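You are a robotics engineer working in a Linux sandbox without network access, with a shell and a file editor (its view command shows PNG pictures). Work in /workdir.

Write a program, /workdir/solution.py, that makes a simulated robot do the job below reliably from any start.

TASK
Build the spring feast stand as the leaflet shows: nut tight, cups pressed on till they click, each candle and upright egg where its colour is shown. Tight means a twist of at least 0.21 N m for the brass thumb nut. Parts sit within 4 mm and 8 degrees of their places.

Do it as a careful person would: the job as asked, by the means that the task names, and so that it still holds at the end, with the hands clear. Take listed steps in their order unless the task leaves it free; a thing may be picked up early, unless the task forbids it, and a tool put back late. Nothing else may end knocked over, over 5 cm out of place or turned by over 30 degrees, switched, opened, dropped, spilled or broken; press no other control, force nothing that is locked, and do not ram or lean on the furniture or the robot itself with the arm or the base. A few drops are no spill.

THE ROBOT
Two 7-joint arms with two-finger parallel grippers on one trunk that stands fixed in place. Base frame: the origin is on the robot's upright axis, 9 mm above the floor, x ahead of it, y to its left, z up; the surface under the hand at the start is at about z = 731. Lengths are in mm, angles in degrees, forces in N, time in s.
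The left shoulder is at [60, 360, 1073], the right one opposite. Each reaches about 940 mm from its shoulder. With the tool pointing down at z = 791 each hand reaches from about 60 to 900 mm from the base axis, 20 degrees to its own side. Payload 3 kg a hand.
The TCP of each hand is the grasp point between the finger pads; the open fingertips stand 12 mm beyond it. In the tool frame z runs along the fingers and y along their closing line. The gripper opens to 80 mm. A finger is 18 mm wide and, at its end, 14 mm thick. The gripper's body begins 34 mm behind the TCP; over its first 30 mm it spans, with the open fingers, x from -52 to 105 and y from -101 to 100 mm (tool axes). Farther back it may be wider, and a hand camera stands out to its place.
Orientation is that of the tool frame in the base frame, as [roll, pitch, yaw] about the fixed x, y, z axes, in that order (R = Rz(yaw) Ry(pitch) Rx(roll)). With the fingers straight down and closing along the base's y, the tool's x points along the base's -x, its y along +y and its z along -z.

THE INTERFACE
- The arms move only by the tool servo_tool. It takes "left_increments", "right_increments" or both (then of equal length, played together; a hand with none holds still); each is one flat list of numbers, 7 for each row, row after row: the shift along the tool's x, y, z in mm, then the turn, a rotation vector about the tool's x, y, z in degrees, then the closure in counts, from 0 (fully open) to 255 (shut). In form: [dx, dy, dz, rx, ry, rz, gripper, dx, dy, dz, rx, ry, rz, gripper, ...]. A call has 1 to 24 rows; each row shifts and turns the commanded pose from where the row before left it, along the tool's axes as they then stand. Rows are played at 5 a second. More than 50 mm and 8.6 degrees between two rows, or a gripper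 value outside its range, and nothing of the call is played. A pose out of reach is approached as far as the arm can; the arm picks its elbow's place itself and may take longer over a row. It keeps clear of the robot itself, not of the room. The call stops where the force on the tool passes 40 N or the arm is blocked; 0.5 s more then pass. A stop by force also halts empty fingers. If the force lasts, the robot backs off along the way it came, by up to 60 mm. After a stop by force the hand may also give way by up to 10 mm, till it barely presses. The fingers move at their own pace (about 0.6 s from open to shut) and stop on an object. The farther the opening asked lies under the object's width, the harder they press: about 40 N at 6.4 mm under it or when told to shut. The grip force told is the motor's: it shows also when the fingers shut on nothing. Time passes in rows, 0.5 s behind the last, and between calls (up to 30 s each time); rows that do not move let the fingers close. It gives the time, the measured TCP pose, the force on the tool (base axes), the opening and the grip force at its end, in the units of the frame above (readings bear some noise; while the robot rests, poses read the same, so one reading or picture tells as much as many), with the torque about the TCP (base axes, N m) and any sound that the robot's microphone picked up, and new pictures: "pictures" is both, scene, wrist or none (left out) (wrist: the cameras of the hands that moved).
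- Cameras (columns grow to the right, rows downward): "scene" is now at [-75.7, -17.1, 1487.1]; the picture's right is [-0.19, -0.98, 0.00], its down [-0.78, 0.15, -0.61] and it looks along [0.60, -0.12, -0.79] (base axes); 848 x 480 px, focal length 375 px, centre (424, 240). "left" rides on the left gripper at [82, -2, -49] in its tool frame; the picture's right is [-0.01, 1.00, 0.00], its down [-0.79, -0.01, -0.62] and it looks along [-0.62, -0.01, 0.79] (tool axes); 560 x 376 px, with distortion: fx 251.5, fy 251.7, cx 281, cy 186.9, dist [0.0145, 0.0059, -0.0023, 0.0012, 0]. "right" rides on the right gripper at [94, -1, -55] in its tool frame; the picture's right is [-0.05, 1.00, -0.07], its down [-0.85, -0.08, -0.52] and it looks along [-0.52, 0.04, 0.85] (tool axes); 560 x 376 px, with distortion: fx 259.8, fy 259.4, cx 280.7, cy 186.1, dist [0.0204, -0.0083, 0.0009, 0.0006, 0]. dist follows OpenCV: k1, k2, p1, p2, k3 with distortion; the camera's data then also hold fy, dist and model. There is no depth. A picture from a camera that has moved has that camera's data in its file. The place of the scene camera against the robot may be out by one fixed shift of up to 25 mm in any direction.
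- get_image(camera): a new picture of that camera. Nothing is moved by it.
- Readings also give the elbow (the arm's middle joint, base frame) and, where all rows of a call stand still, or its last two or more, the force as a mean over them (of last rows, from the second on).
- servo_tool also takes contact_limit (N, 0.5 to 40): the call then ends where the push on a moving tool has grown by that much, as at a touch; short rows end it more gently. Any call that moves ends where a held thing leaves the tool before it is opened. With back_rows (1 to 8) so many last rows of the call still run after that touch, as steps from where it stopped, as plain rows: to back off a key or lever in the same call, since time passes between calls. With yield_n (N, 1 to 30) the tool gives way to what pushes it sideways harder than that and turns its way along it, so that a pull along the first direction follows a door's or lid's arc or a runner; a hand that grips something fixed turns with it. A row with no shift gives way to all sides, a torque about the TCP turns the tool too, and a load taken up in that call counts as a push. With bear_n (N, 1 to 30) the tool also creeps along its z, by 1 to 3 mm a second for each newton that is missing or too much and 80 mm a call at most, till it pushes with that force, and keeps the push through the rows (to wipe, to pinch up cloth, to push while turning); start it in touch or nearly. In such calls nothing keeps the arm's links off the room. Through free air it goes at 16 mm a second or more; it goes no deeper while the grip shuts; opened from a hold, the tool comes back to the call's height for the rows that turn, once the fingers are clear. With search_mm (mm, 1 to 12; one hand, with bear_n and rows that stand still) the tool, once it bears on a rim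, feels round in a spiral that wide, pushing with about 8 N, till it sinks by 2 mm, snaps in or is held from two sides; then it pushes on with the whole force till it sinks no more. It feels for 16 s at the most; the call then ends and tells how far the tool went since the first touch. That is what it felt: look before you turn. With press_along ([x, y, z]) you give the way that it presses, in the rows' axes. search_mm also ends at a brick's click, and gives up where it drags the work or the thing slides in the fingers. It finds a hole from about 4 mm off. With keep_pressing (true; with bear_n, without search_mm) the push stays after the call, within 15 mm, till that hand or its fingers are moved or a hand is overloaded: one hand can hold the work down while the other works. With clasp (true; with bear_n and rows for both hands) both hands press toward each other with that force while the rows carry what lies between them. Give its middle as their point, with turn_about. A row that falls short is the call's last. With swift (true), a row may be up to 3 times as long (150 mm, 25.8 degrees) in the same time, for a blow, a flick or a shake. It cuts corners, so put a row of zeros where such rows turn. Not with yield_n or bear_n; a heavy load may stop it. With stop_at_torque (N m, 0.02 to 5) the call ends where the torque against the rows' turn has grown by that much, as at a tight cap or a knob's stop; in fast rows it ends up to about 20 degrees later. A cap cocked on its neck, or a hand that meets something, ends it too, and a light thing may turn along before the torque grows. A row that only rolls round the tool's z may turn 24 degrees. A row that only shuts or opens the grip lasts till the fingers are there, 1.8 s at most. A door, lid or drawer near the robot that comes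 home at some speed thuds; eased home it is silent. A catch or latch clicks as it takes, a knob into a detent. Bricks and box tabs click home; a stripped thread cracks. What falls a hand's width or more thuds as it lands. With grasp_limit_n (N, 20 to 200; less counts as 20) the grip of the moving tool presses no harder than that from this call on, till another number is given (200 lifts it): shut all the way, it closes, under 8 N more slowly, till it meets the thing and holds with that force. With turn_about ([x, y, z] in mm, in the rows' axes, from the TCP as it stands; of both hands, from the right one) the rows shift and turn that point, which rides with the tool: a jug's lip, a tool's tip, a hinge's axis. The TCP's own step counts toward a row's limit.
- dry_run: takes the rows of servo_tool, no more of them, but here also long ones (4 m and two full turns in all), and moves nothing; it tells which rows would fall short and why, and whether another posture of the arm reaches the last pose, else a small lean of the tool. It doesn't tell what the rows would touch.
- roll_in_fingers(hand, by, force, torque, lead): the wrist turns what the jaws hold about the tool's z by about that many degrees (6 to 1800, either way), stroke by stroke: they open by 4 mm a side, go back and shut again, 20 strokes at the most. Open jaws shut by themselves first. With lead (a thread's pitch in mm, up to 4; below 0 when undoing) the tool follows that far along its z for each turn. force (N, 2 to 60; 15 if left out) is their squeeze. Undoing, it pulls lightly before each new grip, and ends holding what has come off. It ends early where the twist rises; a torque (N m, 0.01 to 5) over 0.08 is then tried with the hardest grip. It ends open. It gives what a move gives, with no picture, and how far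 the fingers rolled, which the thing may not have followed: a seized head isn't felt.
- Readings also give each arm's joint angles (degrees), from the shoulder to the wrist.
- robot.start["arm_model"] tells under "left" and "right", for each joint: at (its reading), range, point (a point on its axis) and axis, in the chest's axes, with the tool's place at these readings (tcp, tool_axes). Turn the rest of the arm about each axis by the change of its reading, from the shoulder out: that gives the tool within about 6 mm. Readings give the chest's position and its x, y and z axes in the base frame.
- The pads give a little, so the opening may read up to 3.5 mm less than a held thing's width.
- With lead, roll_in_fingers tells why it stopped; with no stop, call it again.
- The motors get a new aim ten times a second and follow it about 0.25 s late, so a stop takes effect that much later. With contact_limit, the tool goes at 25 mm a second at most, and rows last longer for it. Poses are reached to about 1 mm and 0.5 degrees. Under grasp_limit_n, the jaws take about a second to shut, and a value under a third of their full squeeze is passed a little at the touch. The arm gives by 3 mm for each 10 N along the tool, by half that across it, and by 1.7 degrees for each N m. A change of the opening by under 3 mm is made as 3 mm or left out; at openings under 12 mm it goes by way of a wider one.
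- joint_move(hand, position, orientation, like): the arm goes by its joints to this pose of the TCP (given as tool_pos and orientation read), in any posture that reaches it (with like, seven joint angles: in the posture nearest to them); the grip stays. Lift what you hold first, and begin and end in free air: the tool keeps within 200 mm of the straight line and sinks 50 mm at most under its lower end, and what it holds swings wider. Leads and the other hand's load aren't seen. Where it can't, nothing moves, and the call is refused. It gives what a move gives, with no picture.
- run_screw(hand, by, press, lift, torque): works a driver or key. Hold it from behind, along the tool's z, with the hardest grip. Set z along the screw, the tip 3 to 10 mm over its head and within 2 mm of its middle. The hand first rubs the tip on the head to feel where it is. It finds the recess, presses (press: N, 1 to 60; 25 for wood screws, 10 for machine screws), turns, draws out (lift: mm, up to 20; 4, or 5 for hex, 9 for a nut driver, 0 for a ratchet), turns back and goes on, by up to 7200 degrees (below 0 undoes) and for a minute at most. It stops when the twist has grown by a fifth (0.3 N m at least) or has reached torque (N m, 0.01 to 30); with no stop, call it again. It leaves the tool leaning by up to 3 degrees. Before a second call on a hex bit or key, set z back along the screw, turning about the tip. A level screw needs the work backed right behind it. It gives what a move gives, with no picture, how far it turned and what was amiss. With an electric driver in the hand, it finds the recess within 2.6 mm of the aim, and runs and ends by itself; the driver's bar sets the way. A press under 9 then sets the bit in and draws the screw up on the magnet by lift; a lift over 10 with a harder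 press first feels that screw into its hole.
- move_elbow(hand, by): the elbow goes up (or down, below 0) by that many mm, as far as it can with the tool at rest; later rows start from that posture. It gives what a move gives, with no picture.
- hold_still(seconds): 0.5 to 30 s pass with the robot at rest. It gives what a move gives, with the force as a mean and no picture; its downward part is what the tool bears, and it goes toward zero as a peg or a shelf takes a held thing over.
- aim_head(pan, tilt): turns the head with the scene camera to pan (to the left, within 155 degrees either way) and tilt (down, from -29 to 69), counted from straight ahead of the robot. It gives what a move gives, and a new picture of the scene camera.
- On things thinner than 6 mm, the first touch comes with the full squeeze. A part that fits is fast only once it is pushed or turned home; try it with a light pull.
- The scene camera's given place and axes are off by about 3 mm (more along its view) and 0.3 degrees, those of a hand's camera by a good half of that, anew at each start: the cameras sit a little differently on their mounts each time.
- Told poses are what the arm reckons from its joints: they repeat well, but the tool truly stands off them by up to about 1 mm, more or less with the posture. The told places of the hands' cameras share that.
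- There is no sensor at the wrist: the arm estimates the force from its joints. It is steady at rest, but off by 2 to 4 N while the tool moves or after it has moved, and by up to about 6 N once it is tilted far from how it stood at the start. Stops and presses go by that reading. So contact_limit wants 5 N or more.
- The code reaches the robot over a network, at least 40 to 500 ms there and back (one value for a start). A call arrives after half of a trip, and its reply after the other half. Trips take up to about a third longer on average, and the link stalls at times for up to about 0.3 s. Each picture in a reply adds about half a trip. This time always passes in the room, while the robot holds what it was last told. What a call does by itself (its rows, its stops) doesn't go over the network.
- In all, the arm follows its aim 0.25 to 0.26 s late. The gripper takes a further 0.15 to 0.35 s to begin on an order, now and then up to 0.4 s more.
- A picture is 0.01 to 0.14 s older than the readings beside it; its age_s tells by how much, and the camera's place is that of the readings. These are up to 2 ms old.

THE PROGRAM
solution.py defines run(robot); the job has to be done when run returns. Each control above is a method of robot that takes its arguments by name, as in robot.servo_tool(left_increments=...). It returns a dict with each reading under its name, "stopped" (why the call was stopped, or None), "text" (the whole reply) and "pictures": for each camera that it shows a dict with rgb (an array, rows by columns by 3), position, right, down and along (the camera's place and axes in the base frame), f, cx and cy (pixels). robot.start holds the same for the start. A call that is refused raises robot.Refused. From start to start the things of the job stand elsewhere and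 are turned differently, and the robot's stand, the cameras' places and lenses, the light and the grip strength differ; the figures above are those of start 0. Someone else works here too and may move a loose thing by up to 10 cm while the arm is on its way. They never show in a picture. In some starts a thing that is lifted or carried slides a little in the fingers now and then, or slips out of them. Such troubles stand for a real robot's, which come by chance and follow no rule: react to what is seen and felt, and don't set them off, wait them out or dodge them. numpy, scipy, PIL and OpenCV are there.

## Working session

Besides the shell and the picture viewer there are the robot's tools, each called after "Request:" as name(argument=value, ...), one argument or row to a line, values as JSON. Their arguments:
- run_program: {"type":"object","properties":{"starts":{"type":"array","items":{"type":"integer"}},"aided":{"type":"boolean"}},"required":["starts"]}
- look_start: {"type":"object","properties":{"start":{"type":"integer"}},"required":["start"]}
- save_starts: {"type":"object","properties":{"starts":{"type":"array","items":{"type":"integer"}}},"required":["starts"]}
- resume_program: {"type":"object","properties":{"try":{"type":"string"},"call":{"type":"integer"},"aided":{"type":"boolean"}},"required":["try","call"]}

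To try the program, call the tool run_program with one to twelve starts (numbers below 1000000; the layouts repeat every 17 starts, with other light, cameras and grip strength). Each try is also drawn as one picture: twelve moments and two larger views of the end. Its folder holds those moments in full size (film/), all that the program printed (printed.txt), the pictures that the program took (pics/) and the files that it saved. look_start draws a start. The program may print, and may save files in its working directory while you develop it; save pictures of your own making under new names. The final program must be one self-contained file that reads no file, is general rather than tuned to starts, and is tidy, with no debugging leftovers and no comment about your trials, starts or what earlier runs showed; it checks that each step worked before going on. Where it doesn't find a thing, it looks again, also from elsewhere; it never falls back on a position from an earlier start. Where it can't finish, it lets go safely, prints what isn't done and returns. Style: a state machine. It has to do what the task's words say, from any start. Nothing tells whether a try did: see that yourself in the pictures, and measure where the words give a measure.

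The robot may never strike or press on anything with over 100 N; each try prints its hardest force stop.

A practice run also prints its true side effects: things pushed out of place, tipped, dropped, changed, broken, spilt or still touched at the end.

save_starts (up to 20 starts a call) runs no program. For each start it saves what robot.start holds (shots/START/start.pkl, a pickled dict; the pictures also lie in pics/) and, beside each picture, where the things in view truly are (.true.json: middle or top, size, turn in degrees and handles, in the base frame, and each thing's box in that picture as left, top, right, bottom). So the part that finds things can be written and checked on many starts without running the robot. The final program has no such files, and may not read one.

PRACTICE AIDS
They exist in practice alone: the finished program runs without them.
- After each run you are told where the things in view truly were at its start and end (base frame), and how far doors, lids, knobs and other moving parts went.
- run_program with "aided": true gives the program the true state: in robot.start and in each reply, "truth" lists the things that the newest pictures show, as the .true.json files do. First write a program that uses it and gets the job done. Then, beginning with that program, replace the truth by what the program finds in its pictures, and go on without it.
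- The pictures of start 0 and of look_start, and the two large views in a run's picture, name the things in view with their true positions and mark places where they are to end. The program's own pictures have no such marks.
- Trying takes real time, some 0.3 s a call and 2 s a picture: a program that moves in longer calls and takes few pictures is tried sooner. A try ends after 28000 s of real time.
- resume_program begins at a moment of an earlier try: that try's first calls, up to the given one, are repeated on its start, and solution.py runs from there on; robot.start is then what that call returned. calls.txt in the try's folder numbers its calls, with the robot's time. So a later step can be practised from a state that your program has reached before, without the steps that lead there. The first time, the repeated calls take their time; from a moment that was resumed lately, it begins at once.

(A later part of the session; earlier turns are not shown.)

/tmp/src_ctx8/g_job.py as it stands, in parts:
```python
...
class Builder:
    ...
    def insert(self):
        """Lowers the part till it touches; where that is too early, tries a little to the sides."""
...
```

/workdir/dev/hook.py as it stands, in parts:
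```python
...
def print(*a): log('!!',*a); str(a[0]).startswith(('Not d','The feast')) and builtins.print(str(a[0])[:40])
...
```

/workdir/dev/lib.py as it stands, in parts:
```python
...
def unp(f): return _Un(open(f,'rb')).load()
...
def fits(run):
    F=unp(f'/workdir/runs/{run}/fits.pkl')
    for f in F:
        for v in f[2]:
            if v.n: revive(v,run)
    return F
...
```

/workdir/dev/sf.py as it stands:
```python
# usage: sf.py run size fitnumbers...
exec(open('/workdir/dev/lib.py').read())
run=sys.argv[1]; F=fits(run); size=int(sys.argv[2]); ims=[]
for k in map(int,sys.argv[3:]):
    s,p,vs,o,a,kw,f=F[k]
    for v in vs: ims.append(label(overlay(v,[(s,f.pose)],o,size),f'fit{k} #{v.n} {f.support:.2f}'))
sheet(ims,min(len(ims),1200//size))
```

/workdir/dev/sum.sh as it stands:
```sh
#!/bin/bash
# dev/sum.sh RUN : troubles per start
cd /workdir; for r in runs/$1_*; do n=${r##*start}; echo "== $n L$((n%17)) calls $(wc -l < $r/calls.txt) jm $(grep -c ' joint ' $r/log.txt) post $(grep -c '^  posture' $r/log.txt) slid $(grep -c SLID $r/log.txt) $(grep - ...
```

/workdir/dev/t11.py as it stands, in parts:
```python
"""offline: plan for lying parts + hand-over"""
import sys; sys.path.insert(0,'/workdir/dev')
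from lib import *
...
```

Request:
run_program(
  starts=[69,70,54,55,90,57,58,77,61,63],
  aided=true,
)

```text
start 69: the program ran to its end; ended at 1856 s after 814 calls; force stops 0; side effects: none; picture: runs/035_start69/film.png
truly, at the start (base frame, mm): copper feast stand middle [475.0, 21.0, 796.0], turned -100.0 degrees; walnut hub block middle [396.0, 315.0, 752.0], turned 70.0 degrees; ribboned wheat pot middle [632.0, 126.0, 761.0], turned -176.0 degrees; brass candle arm middle [718.0, 237.0, 748.0], turned 172.0 degrees; red feast candle middle [545.0, -380.0, 783.0], turned 81.0 degrees; red wooden egg middle [490.0, -485.0, 759.0], turned 120.0 degrees; brass candle arm middle [798.0, 311.0, 748.0], turned 160.0 degrees; blue feast candle middle [538.0, -241.0, 783.0], turned -26.0 degrees; blue wooden egg middle [466.0, -283.0, 769.0], turned -35.0 degrees; brass candle arm middle [498.0, 504.0, 749.0], turned 93.0 degrees; green feast candle middle [541.0, -280.0, 783.0], turned 118.0 degrees; green wooden egg middle [504.0, -190.0, 767.0], turned -53.0 degrees; brass candle arm middle [315.0, 349.0, 748.0], turned 99.0 degrees; yellow feast candle middle [536.0, -441.0, 783.0], turned 33.0 degrees; yellow wooden egg middle [459.0, -346.0, 769.0], turned 87.0 degrees; brass thumb nut middle [336.0, 216.0, 749.0], turned -94.0 degrees
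truly, at the end (base frame, mm): copper feast stand middle [474.0, 21.0, 796.0], turned -101.0 degrees; copper top dish middle [475.0, 20.0, 846.0], turned 86.0 degrees; ribboned wheat pot middle [474.0, 21.0, 888.0], turned 157.0 degrees; red feast candle middle [457.0, -72.0, 892.0], turned 21.0 degrees; red wooden egg middle [541.0, 66.0, 766.0], turned 35.0 degrees; brass candle arm middle [484.0, 75.0, 831.0], turned 79.0 degrees; blue feast candle middle [565.0, 4.0, 892.0], turned 54.0 degrees; blue wooden egg middle [429.0, 88.0, 766.0], turned -78.0 degrees; brass candle arm middle [419.0, 31.0, 831.0], turned 169.0 degrees; green feast candle middle [491.0, 112.0, 892.0], turned 90.0 degrees; green wooden egg middle [407.0, -25.0, 766.0], turned -11.0 degrees; brass candle arm middle [464.0, -34.0, 831.0], turned -101.0 degrees; yellow feast candle middle [383.0, 37.0, 892.0], turned 73.0 degrees; yellow wooden egg middle [520.0, -47.0, 766.0], turned 37.0 degrees; brass candle cup middle [563.0, 4.0, 856.0], turned -160.0 degrees; brass candle cup middle [457.0, -69.0, 856.0], turned -123.0 degrees
The feast stand is built.

start 70: the program ran to its end; ended at 1401 s after 752 calls; force stops 0; side effects: none; picture: runs/035_start70/film.png
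truly, at the start (base frame, mm): copper feast stand middle [519.0, -10.0, 795.0], turned -90.0 degrees; walnut hub block middle [417.0, 282.0, 749.0], turned -161.0 degrees; copper top dish middle [446.0, 374.0, 753.0], turned 61.0 degrees; ribboned wheat pot middle [799.0, 404.0, 758.0], turned -86.0 degrees; brass candle arm middle [644.0, 215.0, 753.0], turned 22.0 degrees; red feast candle middle [568.0, -370.0, 781.0], turned -32.0 degrees; red wooden egg middle [637.0, -487.0, 756.0], turned -126.0 degrees; brass candle arm middle [488.0, 222.0, 753.0], turned -39.0 degrees; blue feast candle middle [581.0, -300.0, 781.0], turned -168.0 degrees; blue wooden egg middle [510.0, -277.0, 767.0], turned 132.0 degrees; brass candle arm middle [614.0, 477.0, 744.0], turned 1.0 degrees; green feast candle middle [600.0, -415.0, 781.0], turned 44.0 degrees; green wooden egg middle [497.0, -342.0, 767.0], turned 172.0 degrees; brass candle arm middle [531.0, 185.0, 753.0], turned 171.0 degrees; yellow feast candle middle [615.0, -230.0, 781.0], turned -90.0 degrees; yellow wooden egg middle [472.0, -219.0, 765.0], turned -143.0 degrees
truly, at the end (base frame, mm): copper feast stand middle [522.0, -10.0, 795.0], turned -91.0 degrees; walnut hub block middle [522.0, -10.0, 824.0], turned -92.0 degrees; copper top dish middle [521.0, -10.0, 847.0], turned 35.0 degrees; ribboned wheat pot middle [521.0, -11.0, 891.0], turned 47.0 degrees; brass candle arm middle [520.0, -68.0, 832.0], turned -92.0 degrees; red feast candle middle [519.0, -106.0, 895.0], turned -14.0 degrees; red wooden egg middle [583.0, 49.0, 763.0], turned -99.0 degrees; brass candle arm middle [464.0, -8.0, 832.0], turned 178.0 degrees; blue feast candle middle [618.0, -14.0, 896.0], turned -159.0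 degrees; blue wooden egg middle [463.0, 51.0, 763.0], turned 175.0 degrees; brass candle arm middle [580.0, -12.0, 832.0], turned -2.0 degrees; green feast candle middle [526.0, 85.0, 896.0], turned 71.0 degrees; green wooden egg middle [461.0, -69.0, 763.0], turned -175.0 degrees; brass candle arm middle [524.0, 48.0, 832.0], turned 88.0 degrees; yellow feast candle middle [426.0, -7.0, 895.0], turned -52.0 degrees; yellow wooden egg middle [581.0, -71.0, 763.0], turned -155.0 degrees
The feast stand is built.

start 54: the program ran to its end; ended at 1736 s after 1015 calls; force stops 0; side effects: none; picture: runs/035_start54/film.png
truly, at the start (base frame, mm): copper feast stand middle [470.0, -133.0, 798.0], turned -107.0 degrees; walnut hub block middle [429.0, 153.0, 753.0], turned -158.0 degrees; copper top dish middle [471.0, 271.0, 757.0], turned 96.0 degrees; ribboned wheat pot middle [427.0, 55.0, 786.0], turned 79.0 degrees; brass candle arm middle [733.0, 247.0, 748.0], turned 35.0 degrees; red feast candle middle [575.0, -409.0, 785.0], turned -95.0 degrees; red wooden egg middle [305.0, -443.0, 760.0], turned -35.0 degrees; brass candle arm middle [491.0, 129.0, 757.0], turned -68.0 degrees; blue feast candle middle [594.0, -369.0, 785.0], turned 149.0 degrees; blue wooden egg middle [304.0, -234.0, 760.0], turned 156.0 degrees; brass candle arm middle [610.0, 279.0, 757.0], turned -122.0 degrees; green feast candle middle [563.0, -564.0, 785.0], turned 108.0 degrees; green wooden egg middle [493.0, -419.0, 771.0], turned 71.0 degrees; brass candle arm middle [543.0, 27.0, 748.0], turned 15.0 degrees; yellow feast candle middle [562.0, -480.0, 785.0], turned 129.0 degrees; yellow wooden egg middle [482.0, -484.0, 771.0], turned 55.0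 degrees
truly, at the end (base frame, mm): copper feast stand middle [502.0, -172.0, 798.0], turned -105.0 degrees; copper top dish middle [502.0, -173.0, 850.0], turned 64.0 degrees; ribboned wheat pot middle [501.0, -174.0, 893.0], turned 68.0 degrees; brass candle arm middle [487.0, -228.0, 835.0], turned -104.0 degrees; red feast candle middle [478.0, -264.0, 897.0], turned 29.0 degrees; red wooden egg middle [573.0, -134.0, 767.0], turned 17.0 degrees; brass candle arm middle [557.0, -187.0, 835.0], turned -14.0 degrees; blue feast candle middle [594.0, -196.0, 897.0], turned 159.0 degrees; blue wooden egg middle [460.0, -100.0, 767.0], turned -57.0 degrees; brass candle arm middle [516.0, -117.0, 835.0], turned 76.0 degrees; green feast candle middle [525.0, -80.0, 897.0], turned 115.0 degrees; green wooden egg middle [430.0, -214.0, 767.0], turned 124.0 degrees; brass candle arm middle [446.0, -158.0, 835.0], turned 166.0 degrees; yellow feast candle middle [410.0, -148.0, 897.0], turned 156.0 degrees; yellow wooden egg middle [544.0, -244.0, 767.0], turned 29.0 degrees; brass candle cup middle [479.0, -263.0, 860.0], turned -133.0 degrees
The feast stand is built.

start 55: the program ran to its end; ended at 1273 s after 697 calls; force stops 0; side effects: none; picture: runs/035_start55/film.png
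truly, at the start (base frame, mm): copper feast stand middle [577.0, -88.0, 799.0], turned -82.0 degrees; walnut hub block middle [476.0, 154.0, 753.0], turned -157.0 degrees; copper top dish middle [462.0, 257.0, 757.0], turned 126.0 degrees; ribboned wheat pot middle [443.0, 383.0, 777.0], turned 20.0 degrees; brass candle arm middle [567.0, 275.0, 757.0], turned 46.0 degrees; red feast candle middle [627.0, -389.0, 785.0], turned -14.0 degrees; red wooden egg middle [575.0, -562.0, 760.0], turned -104.0 degrees; brass candle arm middle [540.0, 97.0, 756.0], turned 84.0 degrees; blue feast candle middle [625.0, -512.0, 785.0], turned 159.0 degrees; blue wooden egg middle [476.0, -609.0, 760.0], turned 67.0 degrees; brass candle arm middle [607.0, 408.0, 748.0], turned 50.0 degrees; green feast candle middle [647.0, -305.0, 785.0], turned 141.0 degrees; green wooden egg middle [557.0, -438.0, 771.0], turned -112.0 degrees; brass candle arm middle [605.0, 228.0, 757.0], turned -15.0 degrees; yellow feast candle middle [653.0, -456.0, 785.0], turned 2.0 degrees; yellow wooden egg middle [556.0, -372.0, 770.0], turned -29.0 degrees
truly, at the end (base frame, mm): copper feast stand middle [579.0, -87.0, 799.0], turned -85.0 degrees; copper top dish middle [580.0, -87.0, 850.0], turned 102.0 degrees; ribboned wheat pot middle [580.0, -87.0, 893.0], turned -7.0 degrees; brass candle arm middle [574.0, -30.0, 835.0], turned 95.0 degrees; red feast candle middle [588.0, -182.0, 898.0], turned -2.0 degrees; red wooden egg middle [632.0, -23.0, 767.0], turned -178.0 degrees; brass candle arm middle [522.0, -93.0, 835.0], turned -174.0 degrees; blue feast candle middle [674.0, -78.0, 898.0], turned 167.0 degrees; blue wooden egg middle [515.0, -34.0, 767.0], turned 84.0 degrees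; brass candle arm middle [636.0, -82.0, 835.0], turned 5.0 degrees; green feast candle middle [571.0, 8.0, 898.0], turned 157.0 degrees; green wooden egg middle [525.0, -152.0, 767.0], turned -111.0 degrees; brass candle arm middle [584.0, -145.0, 835.0], turned -85.0 degrees; yellow feast candle middle [485.0, -97.0, 898.0], turned 31.0 degrees; yellow wooden egg middle [643.0, -141.0, 767.0], turned -51.0 degrees; brass candle cup middle [588.0, -181.0, 860.0], turned 10.0 degrees
The feast stand is built.

start 90: the program ran to its end; ended at 1410 s after 726 calls; force stops 0; side effects: none; picture: runs/035_start90/film.png
truly, at the start (base frame, mm): copper feast stand middle [535.0, 106.0, 808.0], turned -90.0 degrees; walnut hub block middle [504.0, 418.0, 761.0], turned -89.0 degrees; copper top dish middle [498.0, 536.0, 765.0], turned 174.0 degrees; ribboned wheat pot middle [849.0, 528.0, 770.0], turned -106.0 degrees; brass candle arm middle [625.0, 335.0, 765.0], turned -47.0 degrees; red feast candle middle [589.0, -145.0, 793.0], turned 7.0 degrees; red wooden egg middle [368.0, -359.0, 768.0], turned 14.0 degrees; brass candle arm middle [685.0, 337.0, 765.0], turned -44.0 degrees; yellow feast candle middle [596.0, -232.0, 793.0], turned -154.0 degrees; yellow wooden egg middle [514.0, -148.0, 779.0], turned -97.0 degrees; brass candle arm middle [422.0, 560.0, 756.0], turned 79.0 degrees; green feast candle middle [610.0, -283.0, 793.0], turned 16.0 degrees; green wooden egg middle [390.0, -273.0, 777.0], turned 120.0 degrees; brass candle arm middle [390.0, 428.0, 756.0], turned 100.0 degrees; blue feast candle middle [615.0, -54.0, 793.0], turned -14.0 degrees; blue wooden egg middle [515.0, -216.0, 779.0], turned -104.0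 degrees
truly, at the end (base frame, mm): copper feast stand middle [537.0, 108.0, 808.0], turned -91.0 degrees; copper top dish middle [537.0, 108.0, 861.0], turned 145.0 degrees; ribboned wheat pot middle [536.0, 109.0, 904.0], turned 180.0 degrees; brass candle arm middle [535.0, 49.0, 845.0], turned -92.0 degrees; red feast candle middle [534.0, 10.0, 909.0], turned 10.0 degrees; red wooden egg middle [598.0, 167.0, 775.0], turned -76.0 degrees; brass candle arm middle [596.0, 106.0, 845.0], turned -2.0 degrees; yellow feast candle middle [634.0, 104.0, 910.0], turned -111.0 degrees; yellow wooden egg middle [477.0, 169.0, 775.0], turned -62.0 degrees; brass candle arm middle [478.0, 110.0, 845.0], turned 178.0 degrees; green feast candle middle [541.0, 205.0, 909.0], turned 39.0 degrees; green wooden egg middle [475.0, 48.0, 775.0], turned -164.0 degrees; brass candle arm middle [539.0, 166.0, 845.0], turned 88.0 degrees; blue feast candle middle [440.0, 110.0, 910.0], turned 6.0 degrees; blue wooden egg middle [596.0, 46.0, 775.0], turned 25.0 degrees; brass candle cup middle [534.0, 12.0, 871.0], turned -60.0 degrees
The feast stand is built.

start 57: the program ran to its end; ended at 1226 s after 671 calls; force stops 0; side effects: none; picture: runs/035_start57/film.png
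truly, at the start (base frame, mm): copper feast stand middle [490.0, -96.0, 808.0], turned -101.0 degrees; walnut hub block middle [382.0, 211.0, 765.0], turned 160.0 degrees; copper top dish middle [363.0, 309.0, 768.0], turned 108.0 degrees; ribboned wheat pot middle [290.0, 95.0, 788.0], turned 79.0 degrees; brass candle arm middle [492.0, 423.0, 760.0], turned 6.0 degrees; red feast candle middle [622.0, -346.0, 795.0], turned 127.0 degrees; red wooden egg middle [516.0, -348.0, 781.0], turned -80.0 degrees; brass candle arm middle [500.0, 180.0, 768.0], turned 44.0 degrees; blue feast candle middle [595.0, -274.0, 795.0], turned -143.0 degrees; blue wooden egg middle [612.0, -549.0, 771.0], turned 113.0 degrees; brass candle arm middle [657.0, 282.0, 760.0], turned -84.0 degrees; green feast candle middle [579.0, -468.0, 795.0], turned -173.0 degrees; green wooden egg middle [513.0, -411.0, 781.0], turned 28.0 degrees; brass candle arm middle [312.0, -93.0, 760.0], turned -36.0 degrees; yellow feast candle middle [592.0, -399.0, 795.0], turned 45.0 degrees; yellow wooden egg middle [448.0, -406.0, 779.0], turned -61.0 degrees
truly, at the end (base frame, mm): copper feast stand middle [490.0, -94.0, 808.0], turned -101.0 degrees; walnut hub block middle [490.0, -94.0, 835.0], turned 168.0 degrees; copper top dish middle [490.0, -94.0, 857.0], turned 131.0 degrees; ribboned wheat pot middle [491.0, -94.0, 898.0], turned 76.0 degrees; brass candle arm middle [437.0, -83.0, 842.0], turned 168.0 degrees; red feast candle middle [472.0, -182.0, 902.0], turned 140.0 degrees; red wooden egg middle [556.0, -49.0, 778.0], turned -121.0 degrees; brass candle arm middle [544.0, -105.0, 842.0], turned -12.0 degrees; blue feast candle middle [579.0, -112.0, 902.0], turned -134.0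 degrees; blue wooden egg middle [445.0, -28.0, 778.0], turned 122.0 degrees; brass candle arm middle [479.0, -147.0, 842.0], turned -102.0 degrees; green feast candle middle [509.0, -5.0, 902.0], turned -147.0 degrees; green wooden egg middle [424.0, -139.0, 778.0], turned 32.0 degrees; brass candle arm middle [502.0, -40.0, 842.0], turned 78.0 degrees; yellow wooden egg middle [535.0, -160.0, 778.0], turned -67.0 degrees; brass candle cup middle [578.0, -112.0, 867.0], turned 151.0 degrees
The feast stand is built.

start 58: the program ran to its end; ended at 1355 s after 700 calls; force stops 0; side effects: none; picture: runs/035_start58/film.png
truly, at the start (base frame, mm): copper feast stand middle [424.0, 58.0, 812.0], turned -90.0 degrees; walnut hub block middle [332.0, 337.0, 768.0], turned -35.0 degrees; copper top dish middle [338.0, 434.0, 771.0], turned 34.0 degrees; ribboned wheat pot middle [251.0, 102.0, 791.0], turned -144.0 degrees; brass candle arm middle [738.0, 419.0, 763.0], turned -99.0 degrees; red feast candle middle [532.0, -335.0, 799.0], turned 163.0 degrees; red wooden egg middle [623.0, -269.0, 774.0], turned -152.0 degrees; brass candle arm middle [588.0, 272.0, 763.0], turned 68.0 degrees; blue feast candle middle [537.0, -166.0, 799.0], turned 151.0 degrees; blue wooden egg middle [357.0, -346.0, 783.0], turned 128.0 degrees; brass candle arm middle [285.0, 253.0, 771.0], turned -159.0 degrees; green feast candle middle [534.0, -219.0, 799.0], turned -42.0 degrees; green wooden egg middle [462.0, -277.0, 785.0], turned -13.0 degrees; yellow feast candle middle [545.0, -292.0, 799.0], turned 132.0 degrees; yellow wooden egg middle [460.0, -212.0, 785.0], turned 137.0 degrees; brass thumb nut middle [275.0, 190.0, 756.0], turned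 48.0 degrees
truly, at the end (base frame, mm): copper feast stand middle [428.0, 59.0, 812.0], turned -99.0 degrees; copper top dish middle [428.0, 59.0, 863.0], turned 78.0 degrees; ribboned wheat pot middle [429.0, 60.0, 905.0], turned -112.0 degrees; brass candle arm middle [373.0, 69.0, 848.0], turned 170.0 degrees; red feast candle middle [413.0, -33.0, 909.0], turned -173.0 degrees; red wooden egg middle [495.0, 107.0, 781.0], turned 42.0 degrees; blue feast candle middle [520.0, 43.0, 909.0], turned 138.0 degrees; blue wooden egg middle [380.0, 125.0, 781.0], turned 101.0 degrees; brass candle arm middle [419.0, 4.0, 848.0], turned -99.0 degrees; green feast candle middle [444.0, 151.0, 909.0], turned -20.0 degrees; green wooden egg middle [362.0, 11.0, 781.0], turned 10.0 degrees; brass candle arm middle [437.0, 115.0, 848.0], turned 80.0 degrees; yellow feast candle middle [336.0, 75.0, 909.0], turned 131.0 degrees; yellow wooden egg middle [476.0, -8.0, 781.0], turned 136.0 degrees; brass candle cup middle [443.0, 150.0, 873.0], turned -127.0 degrees; brass candle cup middle [337.0, 75.0, 873.0], turned -85.0 degrees
The feast stand is built.

start 77: the program ran to its end; ended at 1422 s after 815 calls; force stops 0; side effects: none; picture: runs/035_start77/film.png
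truly, at the start (base frame, mm): copper feast stand middle [540.0, -142.0, 800.0], turned -82.0 degrees; walnut hub block middle [441.0, 178.0, 757.0], turned 76.0 degrees; copper top dish middle [489.0, 277.0, 760.0], turned -125.0 degrees; ribboned wheat pot middle [503.0, 63.0, 788.0], turned 0.0 degrees; brass candle arm middle [713.0, -23.0, 752.0], turned -66.0 degrees; red feast candle middle [595.0, -382.0, 787.0], turned 43.0 degrees; red wooden egg middle [398.0, -570.0, 763.0], turned -136.0 degrees; brass candle arm middle [674.0, 57.0, 745.0], turned -171.0 degrees; blue feast candle middle [602.0, -346.0, 787.0], turned 162.0 degrees; blue wooden egg middle [679.0, -366.0, 763.0], turned -85.0 degrees; brass candle arm middle [815.0, 235.0, 752.0], turned 135.0 degrees; green feast candle middle [557.0, -476.0, 787.0], turned 65.0 degrees; green wooden egg middle [504.0, -392.0, 773.0], turned -124.0 degrees; brass candle arm middle [365.0, 27.0, 752.0], turned -89.0 degrees; yellow feast candle middle [542.0, -540.0, 787.0], turned 32.0 degrees; yellow wooden egg middle [493.0, -454.0, 773.0], turned 121.0 degrees
truly, at the end (base frame, mm): copper feast stand middle [541.0, -145.0, 800.0], turned -84.0 degrees; copper top dish middle [540.0, -146.0, 849.0], turned -141.0 degrees; ribboned wheat pot middle [539.0, -145.0, 890.0], turned -11.0 degrees; brass candle arm middle [595.0, -140.0, 834.0], turned 6.0 degrees; red feast candle middle [552.0, -234.0, 895.0], turned 50.0 degrees; red wooden egg middle [592.0, -84.0, 770.0], turned -64.0 degrees; brass candle arm middle [536.0, -91.0, 834.0], turned 95.0 degrees; blue feast candle middle [631.0, -137.0, 894.0], turned 113.0 degrees; blue wooden egg middle [480.0, -95.0, 770.0], turned 140.0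 degrees; brass candle arm middle [487.0, -151.0, 834.0], turned -174.0 degrees; green feast candle middle [533.0, -55.0, 894.0], turned 99.0 degrees; green wooden egg middle [491.0, -207.0, 770.0], turned 147.0 degrees; brass candle arm middle [546.0, -200.0, 835.0], turned -84.0 degrees; yellow feast candle middle [451.0, -155.0, 894.0], turned 65.0 degrees; yellow wooden egg middle [603.0, -196.0, 770.0], turned -157.0 degrees; brass candle cup middle [550.0, -234.0, 860.0], turned 158.0 degrees
The feast stand is built.

start 61: the program ran to its end; ended at 1668 s after 810 calls; force stops 0; side effects: none; picture: runs/035_start61/film.png
truly, at the start (base frame, mm): copper feast stand middle [495.0, 27.0, 796.0], turned -76.0 degrees; walnut hub block middle [386.0, 295.0, 750.0], turned 118.0 degrees; copper top dish middle [403.0, 417.0, 754.0], turned 154.0 degrees; ribboned wheat pot middle [534.0, 385.0, 784.0], turned -13.0 degrees; brass candle arm middle [652.0, 469.0, 745.0], turned 112.0 degrees; red feast candle middle [630.0, -376.0, 782.0], turned 25.0 degrees; red wooden egg middle [531.0, -341.0, 768.0], turned -57.0 degrees; brass candle arm middle [673.0, 163.0, 745.0], turned -91.0 degrees; blue feast candle middle [593.0, -198.0, 782.0], turned -116.0 degrees; blue wooden egg middle [317.0, -38.0, 757.0], turned -14.0 degrees; brass candle arm middle [732.0, 384.0, 745.0], turned 173.0 degrees; green feast candle middle [596.0, -260.0, 782.0], turned 147.0 degrees; green wooden egg middle [435.0, -327.0, 766.0], turned 146.0 degrees; brass candle arm middle [451.0, 212.0, 754.0], turned 172.0 degrees; yellow feast candle middle [602.0, -342.0, 782.0], turned -7.0 degrees; yellow wooden egg middle [525.0, -275.0, 768.0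], turned -149.0 degrees
truly, at the end (base frame, mm): copper feast stand middle [497.0, 27.0, 796.0], turned -79.0 degrees; copper top dish middle [496.0, 28.0, 848.0], turned 153.0 degrees; ribboned wheat pot middle [497.0, 28.0, 892.0], turned -36.0 degrees; brass candle arm middle [507.0, -30.0, 833.0], turned -80.0 degrees; red feast candle middle [515.0, -67.0, 896.0], turned 35.0 degrees; red wooden egg middle [544.0, 97.0, 764.0], turned -91.0 degrees; blue feast candle middle [591.0, 44.0, 897.0], turned -125.0 degrees; blue wooden egg middle [427.0, 75.0, 764.0], turned -36.0 degrees; brass candle arm middle [487.0, 85.0, 833.0], turned 100.0 degrees; green feast candle middle [481.0, 123.0, 896.0], turned 177.0 degrees; green wooden egg middle [449.0, -43.0, 764.0], turned -126.0 degrees; brass candle arm middle [440.0, 17.0, 833.0], turned -170.0 degrees; yellow feast candle middle [402.0, 11.0, 896.0], turned 42.0 degrees; yellow wooden egg middle [567.0, -20.0, 764.0], turned -145.0 degrees; brass candle cup middle [514.0, -66.0, 859.0], turned -153.0 degrees; brass candle cup middle [404.0, 11.0, 859.0], turned -52.0 degrees
The feast stand is built.

start 63: the program ran to its end; ended at 1974 s after 916 calls; force stops 0; side effects: none; picture: runs/035_start63/film.png
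truly, at the start (base frame, mm): copper feast stand middle [576.0, -26.0, 797.0], turned -96.0 degrees; walnut hub block middle [449.0, 273.0, 751.0], turned 73.0 degrees; copper top dish middle [478.0, 376.0, 755.0], turned 88.0 degrees; ribboned wheat pot middle [667.0, 156.0, 784.0], turned -94.0 degrees; brass candle arm middle [840.0, 299.0, 747.0], turned 19.0 degrees; red feast candle middle [645.0, -279.0, 783.0], turned 151.0 degrees; red wooden egg middle [531.0, -494.0, 758.0], turned -148.0 degrees; brass candle arm middle [744.0, 191.0, 747.0], turned 97.0 degrees; blue feast candle middle [665.0, -220.0, 783.0], turned -154.0 degrees; blue wooden egg middle [745.0, -299.0, 758.0], turned -76.0 degrees; brass candle arm middle [728.0, 411.0, 749.0], turned -5.0 degrees; green feast candle middle [692.0, -417.0, 783.0], turned 109.0 degrees; green wooden egg middle [591.0, -364.0, 769.0], turned -26.0 degrees; brass candle arm middle [452.0, 467.0, 747.0], turned 34.0 degrees; yellow feast candle middle [693.0, -330.0, 783.0], turned -132.0 degrees; yellow wooden egg middle [583.0, -298.0, 769.0], turned 147.0 degrees
truly, at the end (base frame, mm): copper feast stand middle [575.0, -29.0, 797.0], turned -96.0 degrees; copper top dish middle [574.0, -29.0, 849.0], turned 56.0 degrees; ribboned wheat pot middle [574.0, -29.0, 891.0], turned -107.0 degrees; brass candle arm middle [568.0, -87.0, 834.0], turned -97.0 degrees; red feast candle middle [565.0, -123.0, 897.0], turned 161.0 degrees; red wooden egg middle [639.0, 23.0, 765.0], turned -16.0 degrees; brass candle arm middle [518.0, -23.0, 834.0], turned 173.0 degrees; blue feast candle middle [670.0, -41.0, 896.0], turned -151.0 degrees; blue wooden egg middle [522.0, 36.0, 765.0], turned 97.0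 degrees; brass candle arm middle [632.0, -36.0, 833.0], turned -7.0 degrees; green feast candle middle [586.0, 65.0, 896.0], turned 137.0 degrees; green wooden egg middle [510.0, -82.0, 765.0], turned -30.0 degrees; brass candle arm middle [581.0, 27.0, 833.0], turned 83.0 degrees; yellow feast candle middle [482.0, -18.0, 897.0], turned -104.0 degrees; yellow wooden egg middle [627.0, -94.0, 765.0], turned 167.0 degrees; brass candle cup middle [482.0, -19.0, 860.0], turned 151.0 degrees
The feast stand is built.
```

```bash
cd /workdir; dev/sum.sh 035 14; for r in runs/035_*; do echo ${r##*_} $(awk '/^INSPECT/{f=1} f&&/^  sight/' $r/log.txt | head -9 | grep -o '/[0-9]* dyaw' | tr -d '/a-z') "|" $(grep ' roll_ ' $r/log.txt | grep -c .) $(grep ' roll_ ' $r/log.txt | grep -c 'twist at') snaps $(grep -c "'snap" $r/log.txt); done
```

```text
== 54 L3 calls 1014 jm 3 post 0 slid 0  1 SET_ASIDE    twist top 863.60 over seat 1.56  
1 align (red egg): the stand is not where it was
2 The yellow egg sits askew, and is set anew.
1 insert (arm): the part does not go into its seat
2 The blue candle sits askew, and is set anew.
4 The red candle sits askew, and is set anew.
== 55 L4 calls 696 jm 0 post 0 slid 0    twist top 864.00 over seat -0.25  
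== 57 L6 calls 671 jm 0 post 0 slid 0  1 SET_ASIDE    twist top 869.70 over seat -1.34  
== 58 L7 calls 699 jm 0 post 0 slid 1  1 SET_ASIDE    twist top 877.00 over seat -0.24  
== 61 L10 calls 810 jm 0 post 0 slid 0  3 SET_ASIDE    twist top 862.60 over seat 0.22  
1 pick (arm): the arm slipped out of the fingers
1 locate (arm): the part is not where it was
1 locate (nut): the part is not where it was
== 63 L12 calls 915 jm 0 post 0 slid 2  4 SET_ASIDE    twist top 862.00 over seat -0.87  
1 pick (arm): the arm slipped out of the fingers
2 locate (arm): the part is not where it was
1 pick (arm): the arm slipped out of the fingers
1 align (arm): there is no room to put the part down
1 insert (arm): the part does not go into its seat
3 align (arm): there is no room to put the part down
== 69 L1 calls 813 jm 1 post 3 slid 0  1 HAND_OVER 1 PUSH 3 SET_ASIDE    twist top 860.10 over seat -0.60  
1 pick (arm): the fingers missed the part
1 pick (arm): the part is not where it was
1 align (arm): there is no room to put the part down
1 pick (cup): the part is not where it was
1 locate (cup): the part is not where it was
== 70 L2 calls 751 jm 1 post 0 slid 0  1 HAND_OVER 2 SET_ASIDE    twist top 861.90 over seat 0.34  
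1 locate (nut): the part can't be made out
2 locate (nut): the part is not where it was
1 pick (cup): the part is not where it was
1 locate (cup): the part is not where it was
== 77 L9 calls 814 jm 2 post 0 slid 0  1 HAND_OVER 1 SET_ASIDE    twist top 862.70 over seat -0.37  
1 The green egg sits askew, and is set anew.
5 pick (arm): the hand met something on its way to the part
1 locate (arm): the part is not where it was
1 pick (arm): the hand met something on its way to the part
1 The blue candle sits askew, and is set anew.
== 90 L5 calls 725 jm 2 post 0 slid 0  1 HAND_OVER 1 SET_ASIDE    twist top 874.60 over seat -0.68  
start54 25 4 3 4 0 2 2 2 2 | 1 1 snaps 4
start55 3 1 1 1 0 2 2 2 2 | 4 0 snaps 4
start57 0 0 0 0 2 2 3 2 | 3 1 snaps 4
start58 0 0 1 0 0 2 2 2 2 | 4 0 snaps 4
start61 0 0 0 1 0 1 2 2 2 | 4 0 snaps 4
start63 1 1 0 0 0 2 2 1 2 | 1 1 snaps 4
start69 0 0 1 0 0 2 2 2 6 | 4 0 snaps 4
start70 1 1 1 0 0 1 1 2 2 | 4 0 snaps 4
start77 0 2 0 0 0 2 2 2 2 | 1 1 snaps 4
start90 0 2 3 0 0 1 2 1 2 | 4 0 snaps 4
```

```bash
cd /workdir && grep '^  sight.*egg\|^  sight.*candle\|^!!' runs/035_start54/log.txt | sed 's/ideal ([^)]*)//; s/ dyaw.*//' | cut -c3-130 | head -48
```

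```text
 aim_head no such method
 align (red egg): the stand is not where it was
sight red egg fit12 True q0.74 off (2.4 -0.0 1.4)  tilt 2.6 err(-0.5 0.5 0.3) tilt 3/1
sight red egg fit14 True q0.72 off (2.8 0.0 1.4)  tilt 3.7 err(-0.5 0.5 0.3) tilt 4/1
sight blue egg fit19 True q0.84 off (-1.5 0.7 2.7)  tilt 3.8 err(-0.5 -0.4 1.6) tilt 4/1
sight green egg fit23 True q0.68 off (-0.1 -0.1 2.1)  tilt 1.3 err(-1.7 -1.1 1.1) tilt 1/5
sight yellow egg fit28 False q0.42 off (1.3 3.5 0.4)  tilt 11.0 err(1.3 1.5 -1.1) tilt 11/3
sight yellow egg fit30 False q0.73 off (7.5 -0.0 4.6)  tilt 19.4 err(-0.6 0.2 2.1) tilt 19/3
 The yellow egg sits askew, and is set anew.
sight yellow egg fit35 False q0.19 off (0.8 1.7 6.2)  tilt 7.7 err(-1.9 1.7 4.9) tilt 8/29
sight yellow egg fit37 False q0.59 off (-11.9 2.0 2.7)  tilt 30.9 err(-0.1 1.4 -1.9) tilt 31/29
 The yellow egg sits askew, and is set anew.
sight yellow egg fit41 True q0.55 off (0.4 -1.0 0.0)  tilt 2.8 err(-0.6 -0.7 -1.0) tilt 3/4
 insert (arm): the part does not go into its seat
sight blue candle fit113 False q0.86 off (0.0 0.0 0.0)  tilt 3.9 err(-0.3 -0.1 -0.8) tilt 4/2
sight blue candle fit115 False q0.92 off (0.5 0.3 0.9)  tilt 2.6 err(-0.5 -0.0 0.0) tilt 3/2
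 The blue candle sits askew, and is set anew.
sight blue candle fit120 False q0.90 off (0.1 0.4 0.9)  tilt 2.2 err(-0.5 -0.4 0.4) tilt 2/2
sight blue candle fit122 False q0.86 off (1.0 0.1 0.2)  tilt 2.5 err(-0.4 -0.4 -0.4) tilt 3/2
 The blue candle sits askew, and is set anew.
sight blue candle fit127 True q0.94 off (0.0 0.1 0.0)  tilt 3.0 err(-0.2 -0.1 -0.2) tilt 3/2
sight green candle fit132 True q0.69 off (-0.0 -0.0 -0.0)  tilt 5.2 err(0.5 -0.9 -2.9) tilt 5/2
sight yellow candle fit137 True q0.90 off (-0.6 1.0 0.4)  tilt 1.3 err(0.2 0.0 -0.9) tilt 1/2
sight red candle fit142 False q0.91 off (0.1 -1.1 1.8)  tilt 2.9 err(0.1 -0.7 -0.9) tilt 3/3
sight red candle fit144 False q0.95 off (-0.5 -0.6 3.0)  tilt 2.7 err(-0.5 0.3 0.3) tilt 3/3
 The red candle sits askew, and is set anew.
sight red candle fit149 False q0.78 off (0.1 0.0 -0.0)  tilt 7.9 err(0.8 -1.1 -3.3) tilt 8/3
sight red candle fit151 False q0.88 off (2.0 -2.3 3.0)  tilt 2.8 err(0.0 -0.1 -0.5) tilt 3/3
 The red candle sits askew, and is set anew.
sight red candle fit156 False q0.82 off (1.0 -2.1 2.0)  tilt 2.1 err(0.2 -1.3 -1.1) tilt 2/3
sight red candle fit158 False q0.90 off (-0.3 -0.7 3.0)  tilt 2.4 err(-0.2 -0.2 0.1) tilt 2/3
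 The red candle sits askew, and is set anew.
sight red candle fit163 False q0.92 off (1.1 -1.8 1.6)  tilt 2.6 err(-0.0 -1.4 -1.0) tilt 3/2
sight red candle fit165 False q0.85 off (1.0 -1.2 2.1)  tilt 2.9 err(-0.5 -0.8 -0.5) tilt 3/2
 The red candle sits askew, and is set anew.
sight red candle fit170 True q0.81 off (0.0 0.1 -0.0)  tilt 5.4 err(0.5 -1.1 -2.2) tilt 5/2
sight red egg fit172 True q0.80 off (1.2 3.6 1.1)  tilt 15.7 err(-1.0 -0.6 -0.9) tilt 16/25
sight blue egg fit173 True q0.85 off (2.7 0.8 1.3)  tilt 4.2 err(0.7 -1.0 0.2) tilt 4/4
sight green egg fit174 True q0.82 off (0.1 0.4 1.5)  tilt 2.7 err(-0.5 0.2 0.5) tilt 3/3
sight yellow egg fit175 True q0.60 off (-1.6 -4.1 0.0)  tilt 10.3 err(-2.0 0.6 -1.4) tilt 10/4
sight blue candle fit177 True q0.95 off (0.7 -2.0 -0.0)  tilt 2.4 err(-0.5 -0.9 -0.1) tilt 2/2
sight green candle fit178 False q0.92 off (0.6 1.1 2.7)  tilt 2.5 err(-0.0 -0.7 -0.1) tilt 2/2
sight yellow candle fit179 True q0.86 off (-1.0 0.1 1.2)  tilt 2.3 err(-0.2 -0.5 -0.1) tilt 2/2
sight red candle fit180 True q0.92 off (0.1 -2.0 2.1)  tilt 2.6 err(-0.3 -0.5 -0.2) tilt 3/2
sight green candle fit182 True q0.88 off (0.0 0.1 -0.0)  tilt 2.3 err(1.0 -1.9 -2.8) tilt 2/2
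 The feast stand is built.
```

```bash
cd /workdir && cat > dev/track.py <<'E'
"""python3 dev/track.py 035s54 'red wooden' : true pose of a thing at each sight"""
import sys; sys.path.insert(0,'/workdir/dev')
from lib import *
F=unp('/workdir/runs/%s/fits.pkl'%sys.argv[1].replace('s','_start')); last=None
for k,f in enumerate(F):
    for x in f[5].get('truth') or ():
        if sys.argv[2] in x['name']:
            now=(*x['centre'],x['yaw'],x['tilt'])
            if last is None or max(abs(a-b) for a,b in zip(now,last))>1.5: print('fit',k,'pic',f[2][0].n,f[5]['kind'],now,'(prev seen at',globals().get('pn'),')'); last=now
            pn=f[2][0].n
E
python3 dev/track.py 035s54 'red wooden'; python3 dev/track.py 035s54 'stand'; grep '  stand' runs/035_start54/log.txt; grep -v '^   #' runs/035_start54/log.txt | grep -B14 -A14 'insert (arm)' | cut -c1-160
```

```text
fit 12 pic 61 egg (571.0, -138.0, 767.0, 16.0, 1) (prev seen at None )
fit 41 pic 170 egg (571.0, -136.0, 767.0, 16.0, 25) (prev seen at 151 )
fit 78 pic 481 dish (573.0, -136.0, 767.0, 16.0, 25) (prev seen at 447 )
fit 83 pic 620 nut (571.0, -136.0, 767.0, 16.0, 25) (prev seen at 481 )
fit 98 pic 705 cup (573.0, -136.0, 767.0, 17.0, 25) (prev seen at 675 )
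fit 104 pic 749 cup (573.0, -134.0, 767.0, 17.0, 25) (prev seen at 705 )
fit 12 pic 61 egg (498.0, -177.0, 798.0, -107.0, 0) (prev seen at None )
fit 41 pic 170 egg (499.0, -174.0, 798.0, -106.0, 0) (prev seen at 151 )
fit 78 pic 481 dish (501.0, -174.0, 798.0, -106.0, 0) (prev seen at 447 )
fit 93 pic 675 cup (499.0, -174.0, 798.0, -105.0, 0) (prev seen at 647 )
fit 98 pic 705 cup (501.0, -175.0, 798.0, -105.0, 0) (prev seen at 675 )
fit 104 pic 749 cup (502.0, -172.0, 798.0, -105.0, 0) (prev seen at 705 )
  stand (468.5 -133.8 735.8) yaw -17.8 scale 0.9669 ['red', 'blue', 'green', 'yellow', 'blue', 'green', 'yellow', 'red'] 20
  fit47 r133 [201] d (2.0 -1.5 -0.0) rot (0.0 -0.0 1.0) sup 0.36 len 2119
  fit48 r133 [201] d (2.1 -2.0 0.0) rot (0.0 0.0 1.0) sup 0.33 len 2114
  sight hub fit49 True q0.90 off (1.8 -0.7 2.6) ideal (1.8 -0.7 2.6) tilt 0.1 err(-0.7 -0.2 0.7) tilt 0/0 dyaw 0
CHOOSE hub #201 t644
LOCATE arm #201 t644
PLAN arm #205 t651
  = arm (489.7 129.4 758.5) tilt 7.6 q 0.86 err(-1.3 0.4 1.5) tilt 8/6 dyaw 0 | ALIGN cost 30 lean 8 spin -68
PICK arm #205 t651
  fit50 r46 [208] d (0.4 2.0 -0.5) rot (-0.4 -0.9 -0.3) sup 0.95 len 491
ALIGN arm #212 t663
  hold arm ref 211 q 0.74 0.85 prior err(0.8 0.1 -0.9) tilt 0/1 dyaw 0
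  fit51 r133 [214, 216] d (0.6 -2.5 0.0) rot (-0.0 -0.0 0.3) sup 0.48 len 2902
  fit52 r36 [214, 216] d (-0.4 2.0 0.0) rot (0.0 0.0 -0.3) sup 0.43 len 1346
INSERT arm #217 t673
!! insert (arm): the part does not go into its seat
RECOVER arm #275 t768
ALIGN arm #276 t772
  hold arm ref 211 q 0.71 0.90 prior err(0.9 0.4 -2.4) tilt 0/2 dyaw -0
  fit53 r133 [278, 280] d (0.0 0.2 -0.0) rot (-0.0 -0.0 0.0) sup 0.48 len 2916
  fit54 r36 [278, 280] d (-0.5 -0.2 0.0) rot (0.0 -0.0 -0.1) sup 0.43 len 1359
INSERT arm #281 t780
RELEASE arm #308 t834
VERIFY arm #310 t837
  fit55 r133 [311] d (-0.1 0.0 0.0) rot (-0.0 -0.0 0.0) sup 0.42 len 1924
  sight arm fit56 True q0.86 off (1.5 1.1 1.7) ideal (1.5 1.1 1.7) tilt 4.1 err(-1.5 0.6 0.9) tilt 4/4 dyaw 1
CHOOSE arm #311 t838
LOCATE arm #311 t839
PLAN arm #315 t846
  = arm (732.0 247.8 748.4) tilt 6.6 q 0.81 err(-1.0 0.8 0.4) tilt 7/6 dyaw 1 | ALIGN cost 32 lean 7 spin 36
```

```bash
cd /workdir && for r in runs/028_* runs/030_* runs/032_* runs/035_*; do n=${r##*start}; echo "L$((n%17)) s$n $(grep '  stand' $r/log.txt | sed 's/\[.*//; s/  stand//') $(grep -m1 '  fit0' $r/log.txt | grep -o 'sup ....') $(grep '  fit.* r1[2-4][0-9] ' $r/log.txt | grep -o 'sup ....' | cut -c5- | sort | awk '{a[NR]=$1} END{print a[int(NR/2)]}')"; done | sort -V | awk '{print $1,$2,$5,$9,$11,$12}' | paste - - - ; python3 dev/sf.py 035_start54 560 51; grep -B3 -A16 -m1 'stand is not where' runs/035_start54/log.txt | grep -v '^   #' | cut -c1-120
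```

```text
L0 s34 731.8) 1.0022 1.00 0.74	L0 s51 733.0) 0.9967 0.99 0.70	L1 s35 736.8) 0.9529 1.00 0.65
L1 s52 736.3) 0.9520 0.99 0.70	L1 s69 736.0) 0.9547 0.91 0.71	L2 s36 731.3) 0.9974 0.88 0.65
L2 s53 731.6) 0.9958 0.80 0.67	L2 s70 731.3) 0.9974 0.95 0.69	L3 s37 736.5) 0.9791 0.92 0.71
L3 s54 735.8) 0.9669 0.95 0.51	L4 s38 736.9) 0.9869 0.99 0.65	L4 s55 735.5) 0.9856 0.99 0.71
L5 s22 742.7) 1.0140 0.98 0.70	L5 s56 747.3) 0.9935 0.87 0.52	L5 s73 743.4) 1.0118 0.91 0.77
L5 s90 743.4) 1.0098 0.82 0.70	L6 s40 748.4) 0.9367 1.00 0.65	L6 s57 748.3) 0.9399 0.97 0.73
L7 s41 752.1) 0.9658 0.99 0.69	L7 s58 750.5) 0.9701 0.97 0.72	L8 s42 743.9) 1.0031 0.87 0.68
L8 s59 743.9) 1.0014 0.99 0.69	L9 s60 740.8) 0.9382 0.98 0.62	L9 s77 740.8) 0.9364 0.80 0.67
L10 s44 732.7) 0.9983 0.96 0.68	L10 s61 732.0) 0.9983 0.98 0.67	L11 s45 743.4) 1.0134 0.92 0.70
L11 s62 742.7) 1.0145 0.89 0.74	L12 s46 734.2) 0.9795 0.96 0.68	L12 s63 734.1) 0.9861 0.98 0.72
L13 s47 744.3) 1.0194 0.89 0.64	L14 s48 745.0) 1.0143 0.98 0.72	L14 s65 743.9) 0.9522 0.91 0.72
L15 s49 740.3) 0.9519 0.92 0.72	L16 s33 732.4) 0.9607 0.99 0.59	L16 s50 731.9) 0.9588 0.67 0.57
  fit7 r133 [46, 48, 50] d (24.2 -30.5 0.0) rot (-0.0 0.0 -8.6) sup 0.25 len 3842
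  fit8 r138 [46, 48, 50] d (-0.8 0.5 -1.1) rot (-0.0 0.0 0.6) sup 0.92 len 4093
  fit9 r138 [46, 48, 50] d (-0.0 -0.0 0.0) rot (-0.0 0.0 0.6) sup 0.94 len 4092
!! align (red egg): the stand is not where it was
RECOVER red egg #50 t220
ALIGN red egg #50 t220
  hold red egg ref 39 q prior err(1.3 -0.3 -0.3) tilt 0/0 dyaw -0
  fit10 r133 [53, 55] d (-0.3 1.8 -0.0) rot (0.0 0.0 -0.2) sup 0.46 len 3004
INSERT red egg #55 t237
RELEASE red egg #58 t251
```

View /workdir/v/a.png

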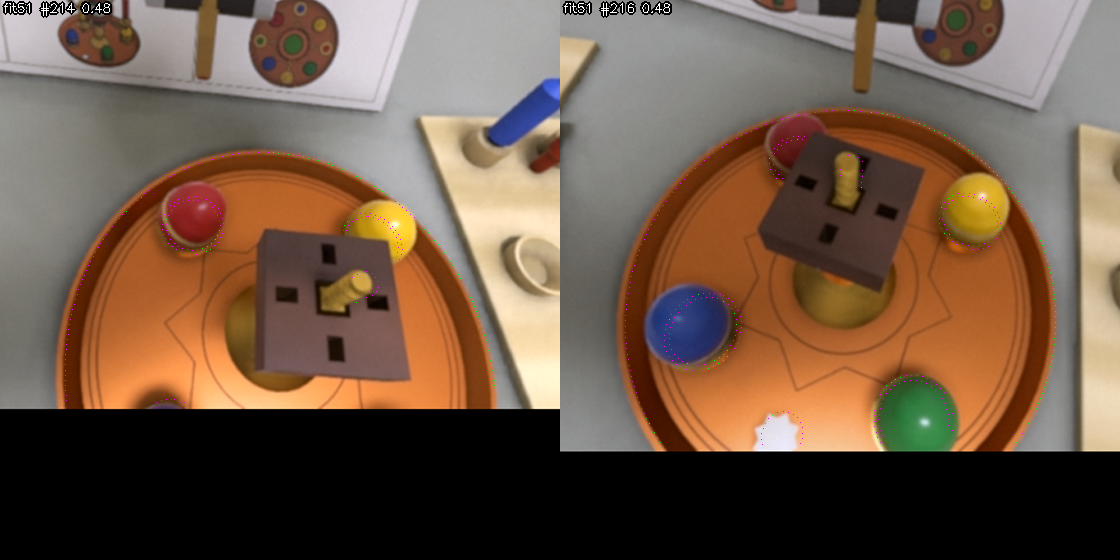

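```bash
cd /workdir && for r in runs/028_* runs/030_* runs/032_* runs/035_*; do n=${r##*start}; echo "$(grep -B1 '  stand' $r/log.txt | head -1 | sed 's/.* d \((.*)\) rot.*sup \(....\).*/\2 \1/') s$n"; done | sort | head -9 | paste - - -; grep -n -A24 '^def find_stand' src/e_scene.py | cut -d- -f2-; grep -v '^   #.*pic' runs/035_start54/log.txt | awk '/sight yellow egg fit37/{f=1} f' | head -32 | cut -c1-150
```

```text
0.07 (1.1 -1.0 1.6) s41	0.08 (-0.6 -0.8 2.4) s56	0.10 (-1.1 -1.2 -0.3) s54
0.11 (-0.2 -0.3 1.0) s46	0.80 (-0.8 0.3 0.7) s44	0.86 (-0.1 -0.1 3.1) s61
0.89 (0.2 0.2 -0.5) s62	0.90 (0.2 0.9 -0.3) s60	0.91 (-0.2 0.0 0.9) s49
34:def find_stand(views):
    """The fit of the stand, turned as its white star tells."""
    grid = np.mgrid[150:950:6.0, -550:550:6.0, 745:746]
    spots = grid.reshape(3, -1).T
    copper = np.float32(consensus(views, "copper", spots)).reshape(grid.shape[1:3])
    disc = np.float32(cv2.getStructuringElement(cv2.MORPH_ELLIPSE, (41, 41)))
    fit = Fit(Pose(spots[cv2.filter2D(copper, -1, disc).argmax()] - 8 * Z), 0.0, 0)
    yaws = np.arange(0, 360, 2.0)
    for reaches in ((16, 10, 6), (8, 5, 3, 2, 2)):
        ring = fit.pose.p + fit.scale * circle(STAR_CIRCLE, TRAY_FLOOR, len(yaws)) * (-1, -1, 1)
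        white = consensus(views, "white", ring)
        yaw = yaws[np.argmax(sum(np.roll(white, k) for k in range(-3, 4)))]
        fit = fit_shape(shape_of("stand"), level(fit.pose.p, yaw), views, (), (20, 20, 20, 0.01, 0.01, 5), reaches,
                        stretch=0.05)
    return fit


def find_table(views, stand):
    """A frame along the table's edges, and where they lie in it: the low and the high x and y."""
    cell = 4.0
    grid = np.mgrid[-450:800:cell, -900:900:cell, 0:1]
    spots = grid.reshape(3, -1).T
    slope, count = np.zeros((len(spots), 2)), np.zeros((len(spots), 1))
    for view in views:
        seen = view.sees(stand.p + spots)[:, None]
  sight yellow egg fit37 False q0.59 off (-11.9 2.0 2.7) ideal (-11.9 2.0 2.7) tilt 30.9 err(-0.1 1.4 -1.9) tilt 31/29 dyaw -0
!! The yellow egg sits askew, and is set anew.
PLAN yellow egg #153 t466
  = yellow egg (539.9 -249.6 765.1) tilt 30.9 q 0.68 err(-0.1 1.4 -1.9) tilt 31/29 dyaw -0 | ALIGN cost 22 lean 31 spin -31
PICK yellow egg #153 t466
   #154 r servo 1 (580.4 -304.2 881.6) F(-0 -2 1) M -0.03 w 55.4 j3 -30 j7 -3 
   #155 r servo 11 (564.4 -263.1 810.3) F(-2 -1 1) M -0.03 w 55.4 j3 -23 j7 14 
  fit38 r25 [156] d (-0.7 -0.6 0.1) rot (0.3 0.5 0.6) sup 0.60 len 357
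   #157 r servo 21 contac=9.0 (540.8 -248.7 765.4) F(-2 -0 2) M -0.01 w 55.4 j3 -22 j7 11 
   #158 r servo 1 grasp_=35 (540.6 -249.8 765.4) F(-4 -3 2) M -0.01 w 37.8 j3 -22 j7 11 
   #160 r servo 8 (541.0 -249.1 815.5) F(-1 -1 -1) M -0.12 w 37.4 j3 -24 j7 14 
ALIGN yellow egg #160 t480
   #161 r servo 10 (527.4 -300.8 895.0) F(-1 -0 -1) M 0.04 w 37.4 j3 -31 j7 18 
   #163 r servo 5 (596.9 -205.0 895.1) F(-2 -2 -0) M 0.06 w 37.4 j3 -27 j7 20 
  hold yellow egg ref 159 q prior err(0.4 -1.0 2.5) tilt 0/4 dyaw 0
  fit39 r133 [162, 164] d (-0.0 1.2 -0.0) rot (0.0 -0.0 0.2) sup 0.59 len 2643
INSERT yellow egg #164 t488
   #165 r servo 7 (540.6 -246.6 800.7) F(-2 -2 -1) M 0.03 w 37.4 j3 -21 j7 12 
   #166 r servo 4 contac=9.0 (540.6 -246.5 785.5) F(-1 -2 1) M 0.12 w 37.4 j3 -19 j7 10 
   #167 r servo 14 contac=6.5 (540.9 -246.8 766.2) F(-2 -3 0) M -0.05 w 37.4 j3 -18 j7 8 {'stopped': 'stopped in row 10 (right hand): the force on the
RELEASE yellow egg #167 t496
   #168 r servo 1 (541.0 -246.8 766.2) F(-2 -3 1) M -0.05 w 47.4 j3 -18 j7 8 
   #169 r servo 6 (541.0 -247.0 806.9) F(-1 -1 -2) M 0.06 w 47.4 j3 -22 j7 11 
VERIFY yellow egg #169 t499
  fit40 r133 [170] d (-0.9 -0.2 0.0) rot (-0.0 -0.0 0.1) sup 0.41 len 1294
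  sight yellow egg fit41 True q0.55 off (0.4 -1.0 0.0) ideal (0.4 -1.0 0.0) tilt 2.8 err(-0.6 -0.7 -1.0) tilt 3/4 dyaw -0
CHOOSE yellow egg #170 t500
LOCATE hub #170 t500
   #171 r servo 22 (479.2 -599.5 1067.1) F(-1 -1 0) M 0.05 w 47.4 j3 -43 j7 -20 
   #172 r joint 0 (480.2 -599.8 1065.6) F(-2 -2 1) M 0.16 w 47.4 j3 -21 j7 -26 
   #173 l servo 8 (472.5 103.8 861.2) F(2 3 -1) M 0.02 w 80.0 j3 9 j7 34 
   #175 l servo 5 (474.8 213.8 860.8) F(-1 -1 -1) M -0.06 w 80.0 j3 5 j7 20 
```

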